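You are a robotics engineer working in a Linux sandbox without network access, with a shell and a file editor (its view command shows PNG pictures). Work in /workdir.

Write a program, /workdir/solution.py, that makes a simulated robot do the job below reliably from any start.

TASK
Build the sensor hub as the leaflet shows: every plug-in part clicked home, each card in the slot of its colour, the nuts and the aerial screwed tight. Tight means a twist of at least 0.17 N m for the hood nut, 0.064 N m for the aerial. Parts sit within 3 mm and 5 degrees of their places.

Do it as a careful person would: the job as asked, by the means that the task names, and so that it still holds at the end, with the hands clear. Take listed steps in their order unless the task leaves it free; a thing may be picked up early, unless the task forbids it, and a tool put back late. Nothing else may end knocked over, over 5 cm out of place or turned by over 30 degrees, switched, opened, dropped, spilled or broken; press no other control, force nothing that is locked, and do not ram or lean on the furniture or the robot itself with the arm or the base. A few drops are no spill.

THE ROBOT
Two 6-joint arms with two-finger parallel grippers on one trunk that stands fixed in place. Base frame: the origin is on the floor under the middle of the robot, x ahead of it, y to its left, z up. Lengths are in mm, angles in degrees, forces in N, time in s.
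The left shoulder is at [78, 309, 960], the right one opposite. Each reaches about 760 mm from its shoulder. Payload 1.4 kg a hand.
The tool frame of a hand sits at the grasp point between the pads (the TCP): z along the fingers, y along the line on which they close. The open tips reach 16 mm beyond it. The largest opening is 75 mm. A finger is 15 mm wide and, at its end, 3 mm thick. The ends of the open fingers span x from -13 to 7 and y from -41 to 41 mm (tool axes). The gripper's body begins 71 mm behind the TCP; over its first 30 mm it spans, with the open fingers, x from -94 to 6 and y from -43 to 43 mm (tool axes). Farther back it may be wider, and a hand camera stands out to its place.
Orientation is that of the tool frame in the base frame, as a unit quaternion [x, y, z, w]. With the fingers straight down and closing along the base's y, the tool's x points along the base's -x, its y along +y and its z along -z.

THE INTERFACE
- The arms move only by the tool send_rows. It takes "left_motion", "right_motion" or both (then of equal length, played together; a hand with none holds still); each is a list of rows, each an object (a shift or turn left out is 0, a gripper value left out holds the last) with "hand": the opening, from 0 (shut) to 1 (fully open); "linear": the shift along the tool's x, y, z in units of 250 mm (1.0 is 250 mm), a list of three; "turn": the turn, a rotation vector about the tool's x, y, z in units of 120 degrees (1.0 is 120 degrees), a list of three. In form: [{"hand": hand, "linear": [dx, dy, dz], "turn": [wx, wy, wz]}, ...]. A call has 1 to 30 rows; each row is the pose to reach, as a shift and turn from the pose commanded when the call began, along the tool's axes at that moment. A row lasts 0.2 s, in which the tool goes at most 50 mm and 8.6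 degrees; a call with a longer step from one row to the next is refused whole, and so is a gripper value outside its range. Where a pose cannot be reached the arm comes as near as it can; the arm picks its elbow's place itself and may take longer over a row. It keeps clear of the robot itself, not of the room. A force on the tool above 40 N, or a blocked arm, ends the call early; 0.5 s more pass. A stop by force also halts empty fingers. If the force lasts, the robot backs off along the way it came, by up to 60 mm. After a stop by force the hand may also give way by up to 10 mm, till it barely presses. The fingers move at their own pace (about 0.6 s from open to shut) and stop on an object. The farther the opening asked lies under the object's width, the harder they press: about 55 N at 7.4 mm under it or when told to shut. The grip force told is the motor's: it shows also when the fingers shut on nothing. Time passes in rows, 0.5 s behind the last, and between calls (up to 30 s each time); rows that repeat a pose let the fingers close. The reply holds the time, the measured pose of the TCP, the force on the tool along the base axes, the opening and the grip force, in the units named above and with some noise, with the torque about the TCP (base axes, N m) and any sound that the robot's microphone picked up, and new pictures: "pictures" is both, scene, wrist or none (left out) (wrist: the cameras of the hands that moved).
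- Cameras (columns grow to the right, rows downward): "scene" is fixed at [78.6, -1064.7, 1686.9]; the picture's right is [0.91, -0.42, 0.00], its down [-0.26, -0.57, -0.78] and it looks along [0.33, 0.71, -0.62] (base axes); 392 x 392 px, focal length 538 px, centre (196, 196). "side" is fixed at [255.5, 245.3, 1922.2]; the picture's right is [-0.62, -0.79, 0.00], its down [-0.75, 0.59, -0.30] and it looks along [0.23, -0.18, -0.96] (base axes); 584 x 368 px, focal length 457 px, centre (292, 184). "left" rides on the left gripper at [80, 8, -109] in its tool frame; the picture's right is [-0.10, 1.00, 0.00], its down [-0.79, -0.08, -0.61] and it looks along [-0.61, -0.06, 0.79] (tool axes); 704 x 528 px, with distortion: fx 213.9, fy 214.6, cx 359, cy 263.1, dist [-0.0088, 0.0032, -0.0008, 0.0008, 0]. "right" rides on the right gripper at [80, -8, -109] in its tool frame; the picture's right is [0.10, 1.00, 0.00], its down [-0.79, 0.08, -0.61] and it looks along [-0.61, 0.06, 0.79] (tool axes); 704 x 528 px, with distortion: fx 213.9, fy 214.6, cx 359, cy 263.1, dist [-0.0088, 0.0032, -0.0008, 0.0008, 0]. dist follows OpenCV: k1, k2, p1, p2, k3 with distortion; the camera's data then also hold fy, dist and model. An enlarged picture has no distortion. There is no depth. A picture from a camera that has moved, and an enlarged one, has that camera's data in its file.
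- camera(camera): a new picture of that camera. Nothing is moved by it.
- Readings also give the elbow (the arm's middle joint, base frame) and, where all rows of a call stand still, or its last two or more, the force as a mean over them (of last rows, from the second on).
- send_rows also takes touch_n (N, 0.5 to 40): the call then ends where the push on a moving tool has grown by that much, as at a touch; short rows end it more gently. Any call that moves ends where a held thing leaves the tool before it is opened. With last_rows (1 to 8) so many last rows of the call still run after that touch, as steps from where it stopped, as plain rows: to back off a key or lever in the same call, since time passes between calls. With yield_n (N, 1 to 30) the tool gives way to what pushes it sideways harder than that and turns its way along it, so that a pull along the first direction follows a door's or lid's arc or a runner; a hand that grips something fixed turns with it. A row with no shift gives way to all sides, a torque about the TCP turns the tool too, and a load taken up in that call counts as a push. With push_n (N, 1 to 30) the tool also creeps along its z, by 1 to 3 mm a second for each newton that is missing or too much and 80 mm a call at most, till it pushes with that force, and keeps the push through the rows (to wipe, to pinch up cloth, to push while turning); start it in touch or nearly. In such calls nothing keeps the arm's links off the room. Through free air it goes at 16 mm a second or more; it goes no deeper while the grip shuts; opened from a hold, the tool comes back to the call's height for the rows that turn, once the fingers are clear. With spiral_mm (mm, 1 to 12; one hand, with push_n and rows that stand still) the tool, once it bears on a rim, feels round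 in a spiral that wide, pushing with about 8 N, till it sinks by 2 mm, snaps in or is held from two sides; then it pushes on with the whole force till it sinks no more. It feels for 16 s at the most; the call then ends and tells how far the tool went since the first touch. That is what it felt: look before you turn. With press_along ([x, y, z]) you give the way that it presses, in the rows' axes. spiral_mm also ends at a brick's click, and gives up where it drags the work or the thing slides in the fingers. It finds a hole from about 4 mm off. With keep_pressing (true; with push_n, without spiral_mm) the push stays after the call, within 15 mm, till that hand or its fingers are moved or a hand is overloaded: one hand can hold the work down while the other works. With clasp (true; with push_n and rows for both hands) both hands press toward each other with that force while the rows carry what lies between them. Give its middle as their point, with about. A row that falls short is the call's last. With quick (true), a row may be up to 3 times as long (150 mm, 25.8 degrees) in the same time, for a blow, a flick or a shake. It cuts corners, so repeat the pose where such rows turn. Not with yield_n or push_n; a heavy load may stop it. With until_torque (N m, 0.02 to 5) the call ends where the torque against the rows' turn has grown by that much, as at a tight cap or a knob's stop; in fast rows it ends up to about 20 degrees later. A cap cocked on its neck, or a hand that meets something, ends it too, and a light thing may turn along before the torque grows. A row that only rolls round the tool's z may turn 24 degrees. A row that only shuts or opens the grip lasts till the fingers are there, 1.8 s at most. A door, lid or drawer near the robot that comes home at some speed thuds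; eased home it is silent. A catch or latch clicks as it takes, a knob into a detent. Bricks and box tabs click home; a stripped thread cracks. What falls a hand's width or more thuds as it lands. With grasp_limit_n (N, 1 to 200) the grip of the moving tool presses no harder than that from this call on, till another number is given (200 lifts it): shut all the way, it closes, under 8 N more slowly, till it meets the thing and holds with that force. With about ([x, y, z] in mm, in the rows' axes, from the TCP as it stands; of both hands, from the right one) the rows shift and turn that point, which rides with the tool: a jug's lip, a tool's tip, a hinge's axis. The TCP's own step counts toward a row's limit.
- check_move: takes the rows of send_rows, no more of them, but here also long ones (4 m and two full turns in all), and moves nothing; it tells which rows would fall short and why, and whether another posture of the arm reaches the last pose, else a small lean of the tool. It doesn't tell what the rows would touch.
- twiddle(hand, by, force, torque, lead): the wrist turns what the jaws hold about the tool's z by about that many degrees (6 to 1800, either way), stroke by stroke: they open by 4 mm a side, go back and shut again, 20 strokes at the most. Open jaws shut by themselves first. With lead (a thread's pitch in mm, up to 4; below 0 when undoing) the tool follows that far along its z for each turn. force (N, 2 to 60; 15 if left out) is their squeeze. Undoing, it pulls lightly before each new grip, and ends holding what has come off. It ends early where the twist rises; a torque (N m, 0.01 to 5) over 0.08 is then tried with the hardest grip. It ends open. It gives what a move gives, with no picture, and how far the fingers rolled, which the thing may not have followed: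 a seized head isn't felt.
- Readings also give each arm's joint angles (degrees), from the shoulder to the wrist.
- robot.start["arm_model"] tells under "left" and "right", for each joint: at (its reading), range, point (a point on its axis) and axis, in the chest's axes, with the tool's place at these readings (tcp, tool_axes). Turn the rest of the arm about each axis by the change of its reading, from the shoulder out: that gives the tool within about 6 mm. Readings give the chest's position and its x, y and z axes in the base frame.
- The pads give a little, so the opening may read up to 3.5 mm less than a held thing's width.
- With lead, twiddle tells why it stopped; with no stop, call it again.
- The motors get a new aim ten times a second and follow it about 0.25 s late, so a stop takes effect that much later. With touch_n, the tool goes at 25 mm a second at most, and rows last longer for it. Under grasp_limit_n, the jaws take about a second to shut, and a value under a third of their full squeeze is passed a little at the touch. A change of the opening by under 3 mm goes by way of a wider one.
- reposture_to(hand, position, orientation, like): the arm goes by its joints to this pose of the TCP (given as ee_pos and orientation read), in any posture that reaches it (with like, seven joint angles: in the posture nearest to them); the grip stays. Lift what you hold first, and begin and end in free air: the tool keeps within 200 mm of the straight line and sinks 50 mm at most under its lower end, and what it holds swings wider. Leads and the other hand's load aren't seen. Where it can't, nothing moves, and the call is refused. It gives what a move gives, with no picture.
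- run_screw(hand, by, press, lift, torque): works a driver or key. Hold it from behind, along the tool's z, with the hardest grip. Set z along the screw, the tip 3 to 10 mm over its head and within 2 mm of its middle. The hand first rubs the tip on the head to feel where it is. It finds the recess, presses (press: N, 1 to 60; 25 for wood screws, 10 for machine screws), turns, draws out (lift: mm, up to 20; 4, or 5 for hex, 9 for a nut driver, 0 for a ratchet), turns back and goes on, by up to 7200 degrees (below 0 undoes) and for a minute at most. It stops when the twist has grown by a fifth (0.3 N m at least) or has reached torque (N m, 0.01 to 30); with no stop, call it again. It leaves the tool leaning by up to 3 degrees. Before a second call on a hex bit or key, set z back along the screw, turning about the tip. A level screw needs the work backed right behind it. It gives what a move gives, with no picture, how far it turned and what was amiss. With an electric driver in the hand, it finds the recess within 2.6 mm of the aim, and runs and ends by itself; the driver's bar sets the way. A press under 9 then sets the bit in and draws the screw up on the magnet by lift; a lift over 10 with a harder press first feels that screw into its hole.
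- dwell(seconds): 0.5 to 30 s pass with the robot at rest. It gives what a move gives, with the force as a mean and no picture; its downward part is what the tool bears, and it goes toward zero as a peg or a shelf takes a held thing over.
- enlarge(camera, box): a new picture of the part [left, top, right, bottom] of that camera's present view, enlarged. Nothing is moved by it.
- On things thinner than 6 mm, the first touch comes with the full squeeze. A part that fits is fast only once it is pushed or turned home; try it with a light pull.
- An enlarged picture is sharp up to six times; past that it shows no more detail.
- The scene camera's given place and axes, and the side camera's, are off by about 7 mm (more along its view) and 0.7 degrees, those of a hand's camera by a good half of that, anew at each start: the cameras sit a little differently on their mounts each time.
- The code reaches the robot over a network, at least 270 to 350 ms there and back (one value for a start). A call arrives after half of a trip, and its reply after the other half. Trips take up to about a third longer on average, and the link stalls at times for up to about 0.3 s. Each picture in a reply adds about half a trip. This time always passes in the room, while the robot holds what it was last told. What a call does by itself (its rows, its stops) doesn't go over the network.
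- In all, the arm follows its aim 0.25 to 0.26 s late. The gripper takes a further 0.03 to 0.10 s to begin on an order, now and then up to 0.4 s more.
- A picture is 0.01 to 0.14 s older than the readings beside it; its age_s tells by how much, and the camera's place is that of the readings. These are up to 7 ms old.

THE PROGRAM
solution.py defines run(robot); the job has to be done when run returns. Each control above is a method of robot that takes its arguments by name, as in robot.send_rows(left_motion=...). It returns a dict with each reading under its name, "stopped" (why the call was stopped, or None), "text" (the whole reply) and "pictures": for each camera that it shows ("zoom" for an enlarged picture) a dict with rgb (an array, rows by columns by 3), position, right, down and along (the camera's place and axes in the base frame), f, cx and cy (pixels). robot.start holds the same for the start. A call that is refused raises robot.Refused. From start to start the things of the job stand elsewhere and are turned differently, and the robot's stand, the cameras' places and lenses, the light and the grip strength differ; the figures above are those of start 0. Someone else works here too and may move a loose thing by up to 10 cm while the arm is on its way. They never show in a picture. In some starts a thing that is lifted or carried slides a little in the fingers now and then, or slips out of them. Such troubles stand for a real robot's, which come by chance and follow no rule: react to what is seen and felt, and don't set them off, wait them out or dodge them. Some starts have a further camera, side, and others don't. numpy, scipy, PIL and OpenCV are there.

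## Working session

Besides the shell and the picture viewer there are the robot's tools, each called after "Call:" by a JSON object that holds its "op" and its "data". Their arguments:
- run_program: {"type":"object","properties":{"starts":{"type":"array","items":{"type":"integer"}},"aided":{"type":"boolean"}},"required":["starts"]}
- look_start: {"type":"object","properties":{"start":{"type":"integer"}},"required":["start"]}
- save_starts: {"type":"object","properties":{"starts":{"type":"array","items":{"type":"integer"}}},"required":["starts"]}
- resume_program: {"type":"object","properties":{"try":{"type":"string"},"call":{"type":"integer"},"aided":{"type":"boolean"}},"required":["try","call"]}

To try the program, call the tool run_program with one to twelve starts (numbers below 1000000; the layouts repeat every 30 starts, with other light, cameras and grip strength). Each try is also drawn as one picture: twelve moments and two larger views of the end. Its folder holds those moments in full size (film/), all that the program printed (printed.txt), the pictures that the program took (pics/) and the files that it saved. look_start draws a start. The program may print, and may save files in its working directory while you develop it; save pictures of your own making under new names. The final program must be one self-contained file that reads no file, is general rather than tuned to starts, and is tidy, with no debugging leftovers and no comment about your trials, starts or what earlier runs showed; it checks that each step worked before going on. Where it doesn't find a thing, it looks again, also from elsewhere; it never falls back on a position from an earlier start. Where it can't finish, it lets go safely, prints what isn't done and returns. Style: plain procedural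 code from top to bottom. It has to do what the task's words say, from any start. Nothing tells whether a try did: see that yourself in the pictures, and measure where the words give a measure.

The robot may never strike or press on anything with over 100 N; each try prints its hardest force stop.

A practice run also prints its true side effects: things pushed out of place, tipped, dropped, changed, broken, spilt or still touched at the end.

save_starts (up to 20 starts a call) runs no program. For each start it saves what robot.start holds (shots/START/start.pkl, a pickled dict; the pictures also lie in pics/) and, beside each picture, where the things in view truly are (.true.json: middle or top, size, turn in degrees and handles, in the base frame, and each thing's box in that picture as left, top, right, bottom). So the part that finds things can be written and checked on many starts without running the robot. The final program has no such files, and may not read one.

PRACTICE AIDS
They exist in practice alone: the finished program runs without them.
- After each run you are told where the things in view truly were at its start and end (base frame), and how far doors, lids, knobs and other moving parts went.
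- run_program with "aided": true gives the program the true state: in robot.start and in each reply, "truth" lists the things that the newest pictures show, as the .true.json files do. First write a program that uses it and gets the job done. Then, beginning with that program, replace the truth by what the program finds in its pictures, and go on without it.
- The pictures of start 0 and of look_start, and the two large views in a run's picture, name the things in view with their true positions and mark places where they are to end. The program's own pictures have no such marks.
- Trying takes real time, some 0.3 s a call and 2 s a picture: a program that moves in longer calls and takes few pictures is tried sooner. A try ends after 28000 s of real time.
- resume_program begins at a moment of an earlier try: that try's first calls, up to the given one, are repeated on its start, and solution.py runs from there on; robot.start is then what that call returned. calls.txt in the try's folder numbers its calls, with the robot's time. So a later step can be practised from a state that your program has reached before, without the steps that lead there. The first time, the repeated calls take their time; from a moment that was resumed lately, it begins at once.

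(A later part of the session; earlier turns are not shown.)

View /workdir/v/a.png

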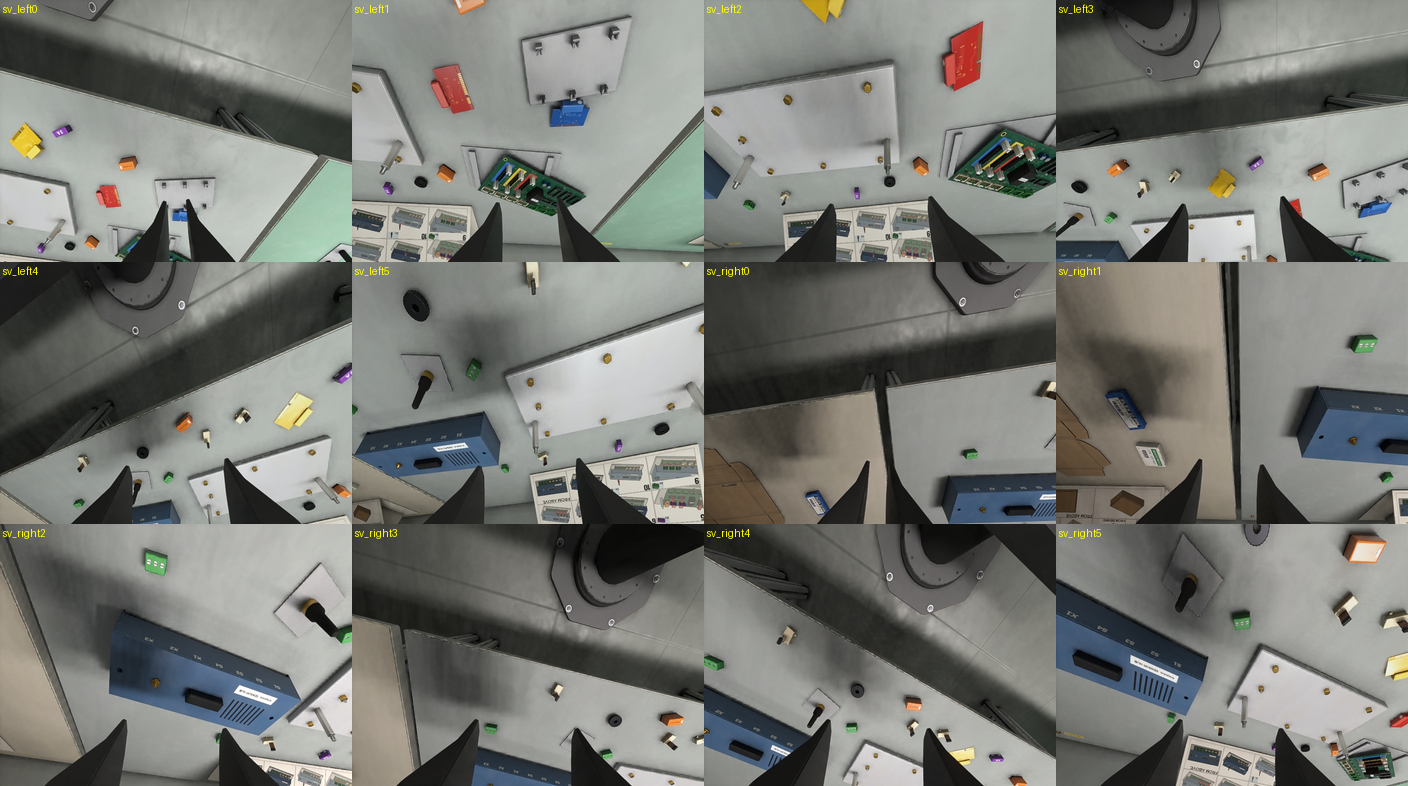

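```bash
cd /workdir; ls; ls src dev ana tools runs; cat b.sh; cat src/a_geo.py; cat src/c_models.py
```

```text
__pycache__
ana
b.sh
dev
pics
runs
shots
solution.py
src
start0
tools
v
ana:
cal1.py
cal16.pkl
cal2.py
cal3.py
cal4.pkl
cal4.py
cal7.pkl
cal8.pkl
fr.py
fr2.py
parts1.pkl
parts1.py
parts2.py
reach.py

dev:
e1.py
e2.py
e3.py
e4.py
e5.py
e6.py
lib0.py
params.py

runs:
002_start0
003_start0
004_start1
005_start2
006_start16
006_start4
006_start7
006_start8
007_start8
008_start8
009_start0
009_start10
009_start12
009_start14
009_start15
009_start18
009_start19
009_start3
009_start5
009_start6
009_start8
009_start9
010_start14
010_start15
010_start19
010_start3
010_start8
010_start9

src:
a_geo.py
c_models.py
d_vision.py

tools:
mont.py
off.py
#!/bin/bash
cd /workdir; cat "$@" > solution.py; python3 -m py_compile solution.py; date
import itertools

import cv2
import numpy as np
from scipy.optimize import least_squares
from scipy.spatial import ConvexHull
from scipy.spatial.transform import Rotation

TABLE = 740.0
HANDS = ('left', 'right')
SIDE = {'left': 1, 'right': -1}
OTHER = {'left': 'right', 'right': 'left'}


# ---------------------------------------------------------------- poses

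def vec(*values):
    return np.array(values, float)


def norm(v):
    return float(np.linalg.norm(v))


def unit(v):
    return v / np.maximum(np.linalg.norm(v, axis=-1, keepdims=True), 1e-9)


def wrap(angle, period=360):
    return (angle + period / 2) % period - period / 2


def shift(x, y, z):
    pose = np.eye(4)
    pose[:3, 3] = x, y, z
    return pose


def turn(x, y, z):
    """The pose of a rotation vector in degrees."""
    pose = np.eye(4)
    pose[:3, :3] = cv2.Rodrigues(np.radians(vec(x, y, z)))[0]
    return pose


def rotvec(pose):
    return Rotation.from_matrix(pose[..., :3, :3]).as_rotvec(degrees=True)


def twist(pose):
    return np.concatenate([pose[..., :3, 3], rotvec(pose)], -1)


def from_twist(v):
    return shift(*v[:3]) @ turn(*v[3:])


def inv(pose):
    return np.linalg.inv(pose)


def apply(pose, points):
    return points @ pose[:3, :3].T + pose[:3, 3]


def yaw_of(pose):
    return float(np.degrees(np.arctan2(pose[1, 0] - pose[0, 1], pose[0, 0] + pose[1, 1])))


def lean_of(pose):
    return float(np.degrees(np.arccos(np.clip(pose[2, 2], -1, 1))))


def upright(x, y, z, yaw):
    return shift(x, y, z) @ turn(0, 0, yaw)


def pointing(yaw, tilt=0.0):
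    """Fingers down, leaning by tilt so that they point toward the heading yaw."""
    return turn(0, 0, yaw) @ turn(0, 180 - tilt, 0)


# ---------------------------------------------------------------- shapes of the things

COLOURS = {
    'table': (140, 146, 144), 'pcb': (25, 85, 58), 'cream': (190, 182, 150), 'green': (55, 150, 70),
    'black': (28, 28, 30), 'white': (200, 200, 195), 'gold': (185, 145, 50), 'metal': (165, 165, 178),
    'post': (120, 122, 118), 'blue': (35, 90, 180), 'yellow': (210, 175, 35), 'red': (180, 40, 40),
    'orange': (215, 105, 30), 'purple': (115, 40, 160), 'hood': (50, 80, 120), 'brown': (90, 55, 30),
    'finger': (40, 40, 40)}
MATERIALS = list(COLOURS)
CARDS = ('blue', 'yellow', 'red')


def solid(points, material, radius=0.0):
    """A convex body: its corners, face planes, edges with their two faces, and edge radius."""
    points = np.array(points, float)
    hull = ConvexHull(points)
    planes, face = np.unique(hull.equations.round(5) + 0.0, axis=0, return_inverse=True)
    edges = [[*(set(corners) & set(hull.simplices[j])), face[i], face[j]]
             for i, corners in enumerate(hull.simplices) for j in hull.neighbors[i] if face[i] < face[j]]
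    return {'points': points, 'planes': planes, 'edges': np.array(edges), 'radius': radius,
            'material': MATERIALS.index(material)}


def box(xs, ys, zs, material, radius=0.0):
    return solid(list(itertools.product(xs, ys, zs)), material, radius)


def span(middle, size):
    return middle - size / 2, middle + size / 2


def rod(x, y, zs, width, material, sides=12, top=None, phase=0.0):
    angles = (np.arange(sides) + phase) * 2 * np.pi / sides
    return solid([(x + w / 2 * np.cos(a), y + w / 2 * np.sin(a), z)
                  for z, w in zip(zs, (width, top or width)) for a in angles], material)


def wall(xs, ys, height, material, inner):
    """A socket's wall, chamfered at the top on its inner side (an axis and a sign)."""
    points = [(x, y, z) for x in xs for y in ys for z in (0, height - 1.2, height)]
    axis, sign = inner
    edge = (xs, ys)[axis][sign > 0]
    return solid([np.array(p) - np.eye(3)[axis] * sign * 1.2 * (p[2] == height and p[axis] == edge)
                  for p in points], material)


def socket(x, y, length, width, height, material, key=None):
    xs, ys = span(x, length), span(y, width)
    fronts = [xs] if key is None else [(xs[0], x + key - 2.1), (x + key + 2.1, xs[1])]
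    return [wall((xs[0], xs[0] + 2), ys, height, material, (0, 1)),
            wall((xs[1] - 2, xs[1]), ys, height, material, (0, -1)),
            wall(xs, (ys[1] - 2, ys[1]), height, material, (1, -1))] + [
        wall(part, (ys[0], ys[0] + 2), height, material, (1, 1)) for part in fronts]


def finger_shape(width):
    """Both fingers at an opening and the gripper's body, in the tool frame."""
    sections = [(16, -7, 0, 2), (-10, -30.4, 0.8, 6.5), (-30, -47.8, 2, 14.8), (-50, -75, 4.1, 23.3), (-62, -94, 4.6, 24)]
    shape = [box((-94, 8), (-62, 62), (-100, -60), 'finger')]
    for side in (-1, 1):
        rings = [[(x, side * (width / 2 + y), z) for x in (back, 6) for y in (inner, outer)]
                 for z, back, inner, outer in sections]
        shape += [solid(a + b, 'finger') for a, b in zip(rings, rings[1:])]
    return shape
```

```bash
cd /workdir; cat src/d_vision.py; cat dev/params.py; cat tools/off.py
```

```text
# ---------------------------------------------------------------- fitting a shape to a picture

def features(rgb):
    """Brightness and two colour ratios, all logarithmic, so that shade and colour cast only shift them."""
    r, g, b = np.moveaxis(np.log(np.asarray(rgb, np.float32) + 10), -1, 0)
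    return np.stack([0.15 * (r + g + b), r - g, b - g], -1)


TINTS = features(list(COLOURS.values()))


def project(picture, points):
    return points[..., :2] / np.maximum(points[..., 2:], 1) * picture['f'] + (picture['cx'], picture['cy'])


def rays(picture, pixels):
    flat = (pixels - vec(picture['cx'], picture['cy'])) / picture['f']
    return np.concatenate([flat, np.ones(flat.shape[:-1] + (1,))], -1)


def sample(image, pixels):
    where = (pixels - 0.5).astype(np.float32)
    return cv2.remap(image, where[..., 0], where[..., 1], cv2.INTER_LINEAR, borderMode=cv2.BORDER_REPLICATE)


def in_frame(picture, pixels, border=3):
    height, width = picture['rgb'].shape[:2]
    return ((pixels > border) & (pixels < (width - border, height - border))).all(-1)


def cast(picture, scene, pixels):
    """Depth and material at the pixels, for a list of shapes with their poses in the camera's frame."""
    ray = rays(picture, pixels)
    depth, material = np.full(len(ray), np.inf), np.zeros(len(ray), int)
    for shape, pose in scene:
        eye = inv(pose)[:3, 3]
        local = ray @ pose[:3, :3]
        for body in shape:
            corners = project(picture, apply(pose, body['points']))
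            near = np.flatnonzero(((pixels >= corners.min(0)) & (pixels <= corners.max(0))).all(1))
            if len(near):
                rate = local[near] @ body['planes'][:, :3].T + 1e-12
                t = -(body['planes'][:, :3] @ eye + body['planes'][:, 3]) / rate
                enter = np.where(rate < 0, t, 0).max(1)
                hit = (enter < np.where(rate > 0, t, np.inf).min(1)) & (enter < depth[near])
                depth[near[hit]], material[near[hit]] = enter[hit], body['material']
    return depth, material


def outline(picture, shape, pose, others, spacing):
    """Points on the shape's visible borders between two materials, with the contrast to expect there."""
    eye = inv(pose)[:3, 3]
    found = []
    for index, body in enumerate(shape):
        a, b, first, second = body['edges'].T
        points, normals = body['points'], body['planes'][:, :3]
        facing = normals @ eye + body['planes'][:, 3] > 0
        corners = project(picture, apply(pose, points))
        counts = np.clip(np.linalg.norm(corners[a] - corners[b], axis=1) / spacing, 1, 150).astype(int)
        counts *= facing[first] != facing[second]
        edge = np.repeat(np.arange(len(a)), counts)
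        along = (np.arange(len(edge)) - np.repeat(counts.cumsum() - counts, counts) + 0.5) / counts[edge]
        run = points[b[edge]] - points[a[edge]]
        point = points[a[edge]] + along[:, None] * run
        outward = normals[first[edge]] + normals[second[edge]]
        across = unit(np.cross(point - eye, run))
        across *= np.sign((across * outward).sum(1, keepdims=True))
        found.append((point, point + body['radius'] * (across - outward), across,
                      np.stack([0 * edge + index, a[edge], b[edge], along], 1)))
    sharp, point, across, ident = map(np.concatenate, zip(*found))
    seen = apply(pose, sharp)
    pixel = project(picture, seen)
    normal = unit(project(picture, apply(pose, sharp + 0.1 * across)) - pixel)
    keep = in_frame(picture, pixel) & (seen[:, 2] > 20)
    point, seen, pixel, normal, ident, sharp = point[keep], seen[keep], pixel[keep], normal[keep], ident[keep], sharp[keep]
    depth, material = cast(picture, [(shape, pose), *others], np.concatenate([pixel - normal, pixel + normal]))
    depth, material = depth.reshape(2, -1), material.reshape(2, -1)
    own = np.array([body['material'] for body in shape])[ident[:, 0].astype(int)]
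    keep = (depth.min(0) > seen[:, 2] - 1.5 - 4 * seen[:, 2] / picture['f']) & (material[0] == own)
    keep &= (material[0] != material[1]) & (material[1] != MATERIALS.index('finger'))
    outline.ident = (ident[keep], (point - sharp)[keep])
    return point[keep], normal[keep], (TINTS[material[1]] - TINTS[material[0]])[keep]


def smoothed(picture, blur):
    if ('smooth', blur) not in picture:
        picture['smooth', blur] = cv2.GaussianBlur(features(picture['rgb']), (0, 0), blur)
    return picture['smooth', blur]


def responses(picture, pixel, normal, contrast, reach, blur):
    """How well the picture shows the expected contrast at steps along each point's normal."""
    step = max(0.5, blur / 2)
    offsets = np.arange(-np.ceil(reach / step), np.ceil(reach / step) + 1) * step
    line = pixel[:, None] + offsets[:, None] * normal[:, None]
    gap, image = (0.7 + blur) * normal[:, None], smoothed(picture, blur)
    sideways = gap[..., ::-1] * (1.5, -1.5)
    change = sum(sample(image, line + gap + k * sideways) - sample(image, line - gap + k * sideways)
                 for k in (-1, 0, 1)) / 3
    size = np.linalg.norm(contrast, axis=1)[:, None]
    along = (change * contrast[:, None]).sum(2) / size
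    agreement = np.clip(along / (np.linalg.norm(change, axis=2) + 1e-6), 0, 1)
    return offsets, along * agreement ** 2 / size


def best_shift(picture, pixel, normal, contrast, reach):
    """The shift of the whole outline in the picture at which most of it meets an edge."""
    blur = max(1.5, round(reach / 20))
    offsets, response = responses(picture, pixel, normal, contrast, reach, blur)
    steps = np.arange(-reach, reach + 1, blur)
    shifts = np.stack(np.meshgrid(steps, steps), -1).reshape(-1, 2)
    shifts = shifts[np.linalg.norm(shifts, axis=1) <= reach]
    column = np.rint((normal @ shifts.T - offsets[0]) / (offsets[1] - offsets[0])).astype(int)
    votes = np.minimum(np.take_along_axis(response, np.clip(column, 0, len(offsets) - 1), 1), 0.4).mean(0)
    return shifts[np.argmax(votes * (1 - 0.15 * (shifts ** 2).sum(1) / reach ** 2))]


def fit(picture, shape, guess, slack, others=(), reach=12, search=0):
    """Fits a shape's pose (camera frame) to a picture. slack: how far each of its six coordinates may be off.

    Gives the pose, the share of the outline that was found, and the information matrix of the measurement."""
    pose, share, information = guess, 0.0, np.zeros((6, 6))
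    prior = np.diag(1 / np.square(np.array(slack, float)))
    stages = [r for r in (24, 12, 6) if r <= reach] + [3, 2]
    for stage, width in enumerate([0] * (search > 0) + stages):
        point, normal, contrast = outline(picture, shape, pose, others, 4 if 0 < width < 6 else 7)
        if len(point) < 12:
            return pose, 0.0, information
        pixel = project(picture, apply(pose, point))
        if width == 0:
            offsets = (normal @ best_shift(picture, pixel, normal, contrast, search))[:, None]
            strength, width = np.ones_like(offsets), 24
        else:
            steps, response = responses(picture, pixel, normal, contrast, width + 1.5, max(0.7, width / 8))
            left, middle, right = response[:, :-2], response[:, 1:-1], response[:, 2:]
            peak = (middle > left) & (middle >= right) & (middle > 0.07) & (middle > 0.25 * response.max(1)[:, None])
            offsets = steps[1:-1] + (steps[1] - steps[0]) * np.clip(
                (right - left) / (2 * (2 * middle - left - right) + 1e-9), -1, 1)
            strength = peak * np.minimum(middle, 0.4) / 0.4
        rate = np.stack([((project(picture, apply(pose @ from_twist(0.01 * e), point)) - pixel) * normal).sum(1)
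                         for e in np.eye(6)], 1) * 100
        change, before = np.zeros(6), twist(inv(guess) @ pose)
        for sigma in width * vec(1, 0.7, 0.5, 0.4, 0.3, 0.3):
            weight = strength * np.exp(-0.5 * ((offsets - (rate @ change)[:, None]) / sigma) ** 2)
            total = weight.sum(1)
            wanted = (weight * offsets).sum(1) / (total + 1e-9)
            trust = total / (total + 0.1) / max(1, len(point) / 40) / max(0.5, width / 4) ** 2
            information = (rate.T * trust) @ rate
            change = np.linalg.solve(information + prior, (rate.T * trust) @ wanted - prior @ before)
        pose = pose @ from_twist(change)
        share = float(((strength > 0) & (np.abs(offsets - (rate @ change)[:, None]) < 1.5)).any(1).mean())
        fit.last = (point, normal, pixel + wanted[:, None] * normal, total / (total + 0.1), outline.ident)
    return pose, share, information
P = dict(th=1.6, slot0=-94.5, slotp=28, sloty=20, rectw=18, rectl=68, gw=8, gy0=26, gy1=31, gh=20, sw=7, sh=6, sl=52,
         dcx=-3, dcy=8, dcw=22, dcl=38, dch=24.4, labw=18.5, labl=7.5,
         rx0=34, rxp=32, ry=38.3, rl=19.6, rw=32.6, rh=6, rk=3.8, fx0=42, fxp=40, fy=-3.1, fl=30.6, fw=14.6, fh=6,
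         sx0=-96, sxp=32, sy=-47.7, sxl=28.6, sxw=16.6, sxh=4, sk=5.4, ty=-47.7, tl=26.6, tw=18.6, thh=6, tk=5,
         chx=-4, chy=-30.5, chw=8, chl=4.6, h1x=-109, h1y=59, h2x=109, h2y=-12, ring=7, capx=-3, capp=13, capy=51, capd=9, caph=10)
def board_model(P):
    globals().update(P)
    m = [box((-115, 115), (-65, 65), (-th, 0), 'pcb'), box(span(dcx, dcw), span(dcy, dcl), (0, dch), 'black', 1.0),
         box(span(dcx, labw), span(dcy, labl), (dch, dch + .05), 'white')]
    for i, c in enumerate(CARDS):
        x = slot0 + slotp * i
        m += [box(span(x, rectw), span(sloty, rectl), (0, .05), c), box(span(x, sw), span(sloty, sl), (0, sh), 'black')]
        m += [box(span(x, gw), (sloty + s * gy0, sloty + s * gy1), (0, gh), 'white') for s in (-1, 1)]
        m += socket(rx0 + rxp * i, ry, rl, rw, rh, 'black', rk) + socket(sx0 + sxp * (4 + i), ty, tl, tw, thh, 'green', tk)
    for i in range(2): m += socket(fx0 + fxp * i, fy, fl, fw, fh, 'black')
    for i in range(4): m += socket(sx0 + sxp * i, sy, sxl, sxw, sxh, 'cream', sk)
    for i in range(7): m += [box(span(sx0 + sxp * i + chx, chw), span(chy, chl), (0, 1), 'black')]
    m += [rod(h1x, h1y, (0, .05), ring, 'gold'), rod(h2x, h2y, (0, .05), ring, 'gold')]
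    return m
PC = dict(ct=10, sox=109, soy=58, sod=10, soh=6, piny=-12, pinh=6, pind=4, pox=125, poy=25, pod=11, poh=66, std=6, sth=83)
def chassis_model(P):
    globals().update(P)
    m = [box((-145, 145), (-75, 75), (-ct, 0), 'metal', 1.0)]
    for x, y in [(-sox, -soy), (0, -soy), (sox, -soy), (-sox, soy), (0, soy), (sox, soy), (sox, piny)]: m += [rod(x, y, (0, soh), sod, 'gold', 6, phase=.5)]
    for s in (-1, 1): m += [rod(s * pox, poy, (0, poh), pod, 'post', 6, phase=.5), rod(s * pox, poy, (poh, sth), std, 'post', 8)]
    return m
PH = dict(hh=67, hx=125, hd=7, hax=0, hal=54, haw=16, hah=14, jx=75, jd=12, jh=3, lx=-69, ly=-29.5, ll=66, lw=14, vx0=-99, vxp=7.9, vy=9, vl=41, vw=2.8)
def hood_model(P):
    globals().update(P)
    m = [box((-138, 138), (-47, 47), (-hh, 0), 'hood'), box(span(hax, hal), span(0, haw), (0, hah), 'black', 1.5), rod(jx, 0, (0, jh), jd, 'gold', 6, phase=.5),
         box(span(lx, ll), span(ly, lw), (0, .05), 'white')]
    m += [rod(s * hx, 0, (0, .05), hd, 'black') for s in (-1, 1)] + [box(span(vx0 + vxp * i, vw), span(vy, vl), (0, .05), 'black') for i in range(8)]
    return m
P.update(slot0=-95, slotp=28, sloty=20, rectw=18.6, rectl=69.3, gw=7.7, gy0=25, gy1=31.6, gh=20, sw=6.2, sh=7.6, sl=50, dcx=-3, dcy=8, dcw=22, dcl=39, rh=7, sy=-48, ty=-48, sk=5, h1y=58, ring=7.7, chy=-31, ry=38, fy=-3)
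PF = dict(z0=8, xa0=-4, xb0=6, t0=2.2, g0=0, z1=-12, xa1=-22, xb1=6, t1=5.5, g1=0, z2=-35, xa2=-45, xb2=6, t2=13, g2=1, z3=-62, xa3=-90, xb3=6, t3=22, g3=2, zt=0)
def finger_model(P, w):
    m = []
    for s in (-1, 1):
        ring = [[(x, s * (w / 2 + y), P[f'z{i}'] + (P['zt'] if i == 0 and x == P['xa0'] else 0)) for x in (P[f'xa{i}'], P[f'xb{i}']) for y in (P[f'g{i}'], P[f't{i}'])] for i in range(4)]
        m += [solid(ring[i] + ring[i + 1], 'black') for i in range(3)]
    return m
def mount(h):
    s = SIDE[h]; r = vec(-0.0978 * s, 0.9952, 0); a = unit(vec(-0.6093, -0.0599 * s, 0.7907)); r = unit(r - a * (r @ a))
    T = shift(80, 8 * s, -109.1); T[:3, :3] = np.stack([r, np.cross(a, r), a], 1); return T
PF = dict(z0=9, xa0=-5, xb=6, t0=2.4, g0=0, d1=26, xa1=-30, t1=8, g1=1.8, d2=46, xa2=-49, t2=16, g2=3.1, d3=66, xa3=-75, t3=25.5, g3=4.5, d0=0)
def finger_model(P, w):
    m = []
    for s in (-1, 1):
        ring = [[(x, s * (w / 2 + y), P['z0'] - P[f'd{i}']) for x in (P[f'xa{i}'], P['xb']) for y in (P[f'g{i}'], P[f't{i}'])] for i in range(4)]
        m += [solid(ring[i] + ring[i + 1], 'black') for i in range(3)]
    return m
PC.update(sth=78, poh=63, ct=12)
PH.update(fg=10)
def hood_model(P):
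    globals().update(P)
    m = [box((-138, 138), (-45, 47), (-hh, 0), 'hood'), box((-138, 138), (-47, -45), (fg - hh, 0), 'hood'), box(span(hax, hal), span(0, haw), (0, hah), 'black', 1.5), rod(jx, 0, (0, jh), jd, 'gold', 6, phase=.5),
         box(span(lx, ll), span(ly, lw), (0, .05), 'white')]
    m[0] = box((-138, 138), (-38, 47), (-hh, -.1), 'hood'); m[1] = box((-138, 138), (-47, 46.9), (fg - hh, 0), 'hood')
    m += [rod(s * hx, 0, (0, .05), hd, 'black') for s in (-1, 1)]
    return m
MOUNT = {(4,'left'):(-5.07,5.43,3.23),(4,'right'):(-2.27,0,.18),(7,'left'):(4.28,-3.05,-2),(7,'right'):(-.24,-1.32,-3.66),(8,'left'):(-.88,-.46,4.67),(8,'right'):(-.85,-1.66,3.4),(16,'left'):(1.64,3.24,-1.85),(16,'right'):(4.19,.52,-3.27)}
MOUNT = {k: tuple(-x for x in v) for k, v in MOUNT.items()}
import numpy as np, cv2, pickle, sys, json, glob
from scipy.spatial.transform import Rotation as Rot
np.set_printoptions(precision=2, suppress=True, linewidth=200)
def load(name):
    d = pickle.load(open(name + '.pkl', 'rb')); d['rgb'] = cv2.imread(name + '.png' if glob.glob(name+'.png') else name+'.jpg')[..., ::-1].copy(); return d
def Kof(d): return np.array([[d['f'], 0, d['cx']], [0, d.get('fy', d['f']), d['cy']], [0, 0, 1.]])
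def pnp(d, P, U):
    ok, r, t = cv2.solvePnP(np.array(P, float), np.array(U, float), Kof(d), None, flags=cv2.SOLVEPNP_SQPNP)
    r, t = cv2.solvePnPRefineLM(np.array(P, float), np.array(U, float), Kof(d), None, r, t)
    R = cv2.Rodrigues(r)[0]; t = t.ravel()
    q = (np.array(P) @ R.T + t) @ Kof(d).T
    print('pnp res', np.abs(q[:, :2] / q[:, 2:] - U).max())
    return R, t
def rect(d, R, t, xr, yr, s, z=0, grid=10, gain=1.0):
    X, Y = np.meshgrid(np.arange(xr[0], xr[1], 1 / s), np.arange(yr[1], yr[0], -1 / s))
    q = (np.stack([X, Y, 0 * X + z], -1) @ R.T + t) @ Kof(d).T
    im = cv2.remap(d['rgb'], (q[..., 0] / q[..., 2]).astype('f4'), (q[..., 1] / q[..., 2]).astype('f4'), cv2.INTER_CUBIC)
    im = (255 * (im / 255.) ** (1 / gain)).astype('u1')
    if grid:
        for x in range(int(np.ceil(xr[0] / grid)) * grid, int(xr[1]), grid):
            cv2.putText(im, str(x), (int((x - xr[0]) * s) - 8, 10), 0, 0.35, (255, 0, 255), 1)
            for y in range(int(np.ceil(yr[0] / grid)) * grid, int(yr[1]), grid):
                cv2.drawMarker(im, (int(round((x - xr[0]) * s)), int(round((yr[1] - y) * s))), (255, 0, 255), cv2.MARKER_CROSS, 5)
        for y in range(int(np.ceil(yr[0] / grid)) * grid, int(yr[1]), grid):
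            cv2.putText(im, str(y), (0, int((yr[1] - y) * s) + 4), 0, 0.35, (255, 0, 255), 1)
    return im
def out(name, im): cv2.imwrite('/workdir/v/' + name + '.png', np.ascontiguousarray(im[..., ::-1]))
def tile(ims, cols):
    h = max(i.shape[0] for i in ims); w = max(i.shape[1] for i in ims)
    M = np.zeros(((len(ims) + cols - 1) // cols * h, cols * w, 3), 'u1')
    for k, i in enumerate(ims): M[k // cols * h:k // cols * h + i.shape[0], k % cols * w:k % cols * w + i.shape[1]] = i
    return M
def src(*names):
    return '\n'.join(open('/workdir/' + n).read() for n in names)
def overlay(G, d, shape, pose, others=(), gain=1.4, k=1):
    im = (255 * (d['rgb'] / 255.) ** (1 / gain)).astype('u1')
    im = cv2.resize(im, None, fx=k, fy=k, interpolation=cv2.INTER_CUBIC) if k != 1 else im.copy()
    p, n, c = G['outline'](d, shape, pose, others, 4)
    for u in G['project'](d, G['apply'](pose, p)) * k:
        cv2.circle(im, (int(u[0]), int(u[1])), 0 if k == 1 else 1, (255, 0, 255), -1)
    return im
def campose(d):
    T = np.eye(4); M = np.stack([d['right'], d['down'], d['along']], 1); T[:3, :3] = Rot.from_matrix(M).as_matrix(); T[:3, 3] = d['position']; return T
def calibrate(G, make, P, views, free, rounds=3, slack=(20, 20, 20, 5, 5, 5), others=None, hold=None):
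    """views: list of [pic, pose]; refines P[free]"""
    for it in range(rounds):
        m = make(P); data = []
        for i, v in enumerate(views):
            v[1], sh, _ = G['fit'](v[0], m, v[1], hold or slack, others(v[0]) if others else (), reach=12 if it == 0 else 6)
            data.append(G['fit'].last)
            if it == rounds - 1: print('share %.2f' % sh, end=' ')
        def pts(m, idt):
            ident, off = idt
            return np.array([m[int(i)]['points'][int(a)] * (1 - u) + m[int(i)]['points'][int(b)] * u for i, a, b, u in ident]) + off
        def res(m, poses): return [((G['project'](v[0], G['apply'](T, pts(m, dd[4]))) - dd[2]) * dd[1]).sum(1) for v, T, dd in zip(views, poses, data)]
        poses = [v[1] for v in views]; r0 = np.concatenate(res(m, poses)); w = np.concatenate([dd[3] for dd in data])
        J = [(np.concatenate(res(make({**P, k: P[k] + .01}), poses)) - r0) / .01 for k in free]
        base = [pts(m, dd[4]) for dd in data]; ofs = np.cumsum([0] + [len(b) for b in base])
        for i, (v, dd) in enumerate(zip(views, data)):
            for e in np.eye(6):
                col = np.zeros(len(r0)); col[ofs[i]:ofs[i + 1]] = (((G['project'](v[0], G['apply'](v[1] @ G['from_twist'](.01 * e), base[i])) - dd[2]) * dd[1]).sum(1) - r0[ofs[i]:ofs[i + 1]]) / .01; J.append(col)
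        J = np.array(J).T; pri = np.r_[np.ones(len(free)) * .5, np.tile(1 / np.square(hold or slack), len(views))]
        H = (J.T * w) @ J + np.diag(pri); x = -np.linalg.solve(H, (J.T * w) @ r0)
        for k, dx in zip(free, x): P[k] += dx
        for i, v in enumerate(views): v[1] = v[1] @ G['from_twist'](x[len(free) + 6 * i:][:6])
    sd = np.sqrt(np.diag(np.linalg.inv(H)))
    print(); print(', '.join(f'{k}={P[k]:.2f}' + ('?' if s > .25 else '') for k, s in zip(free, sd)))
```

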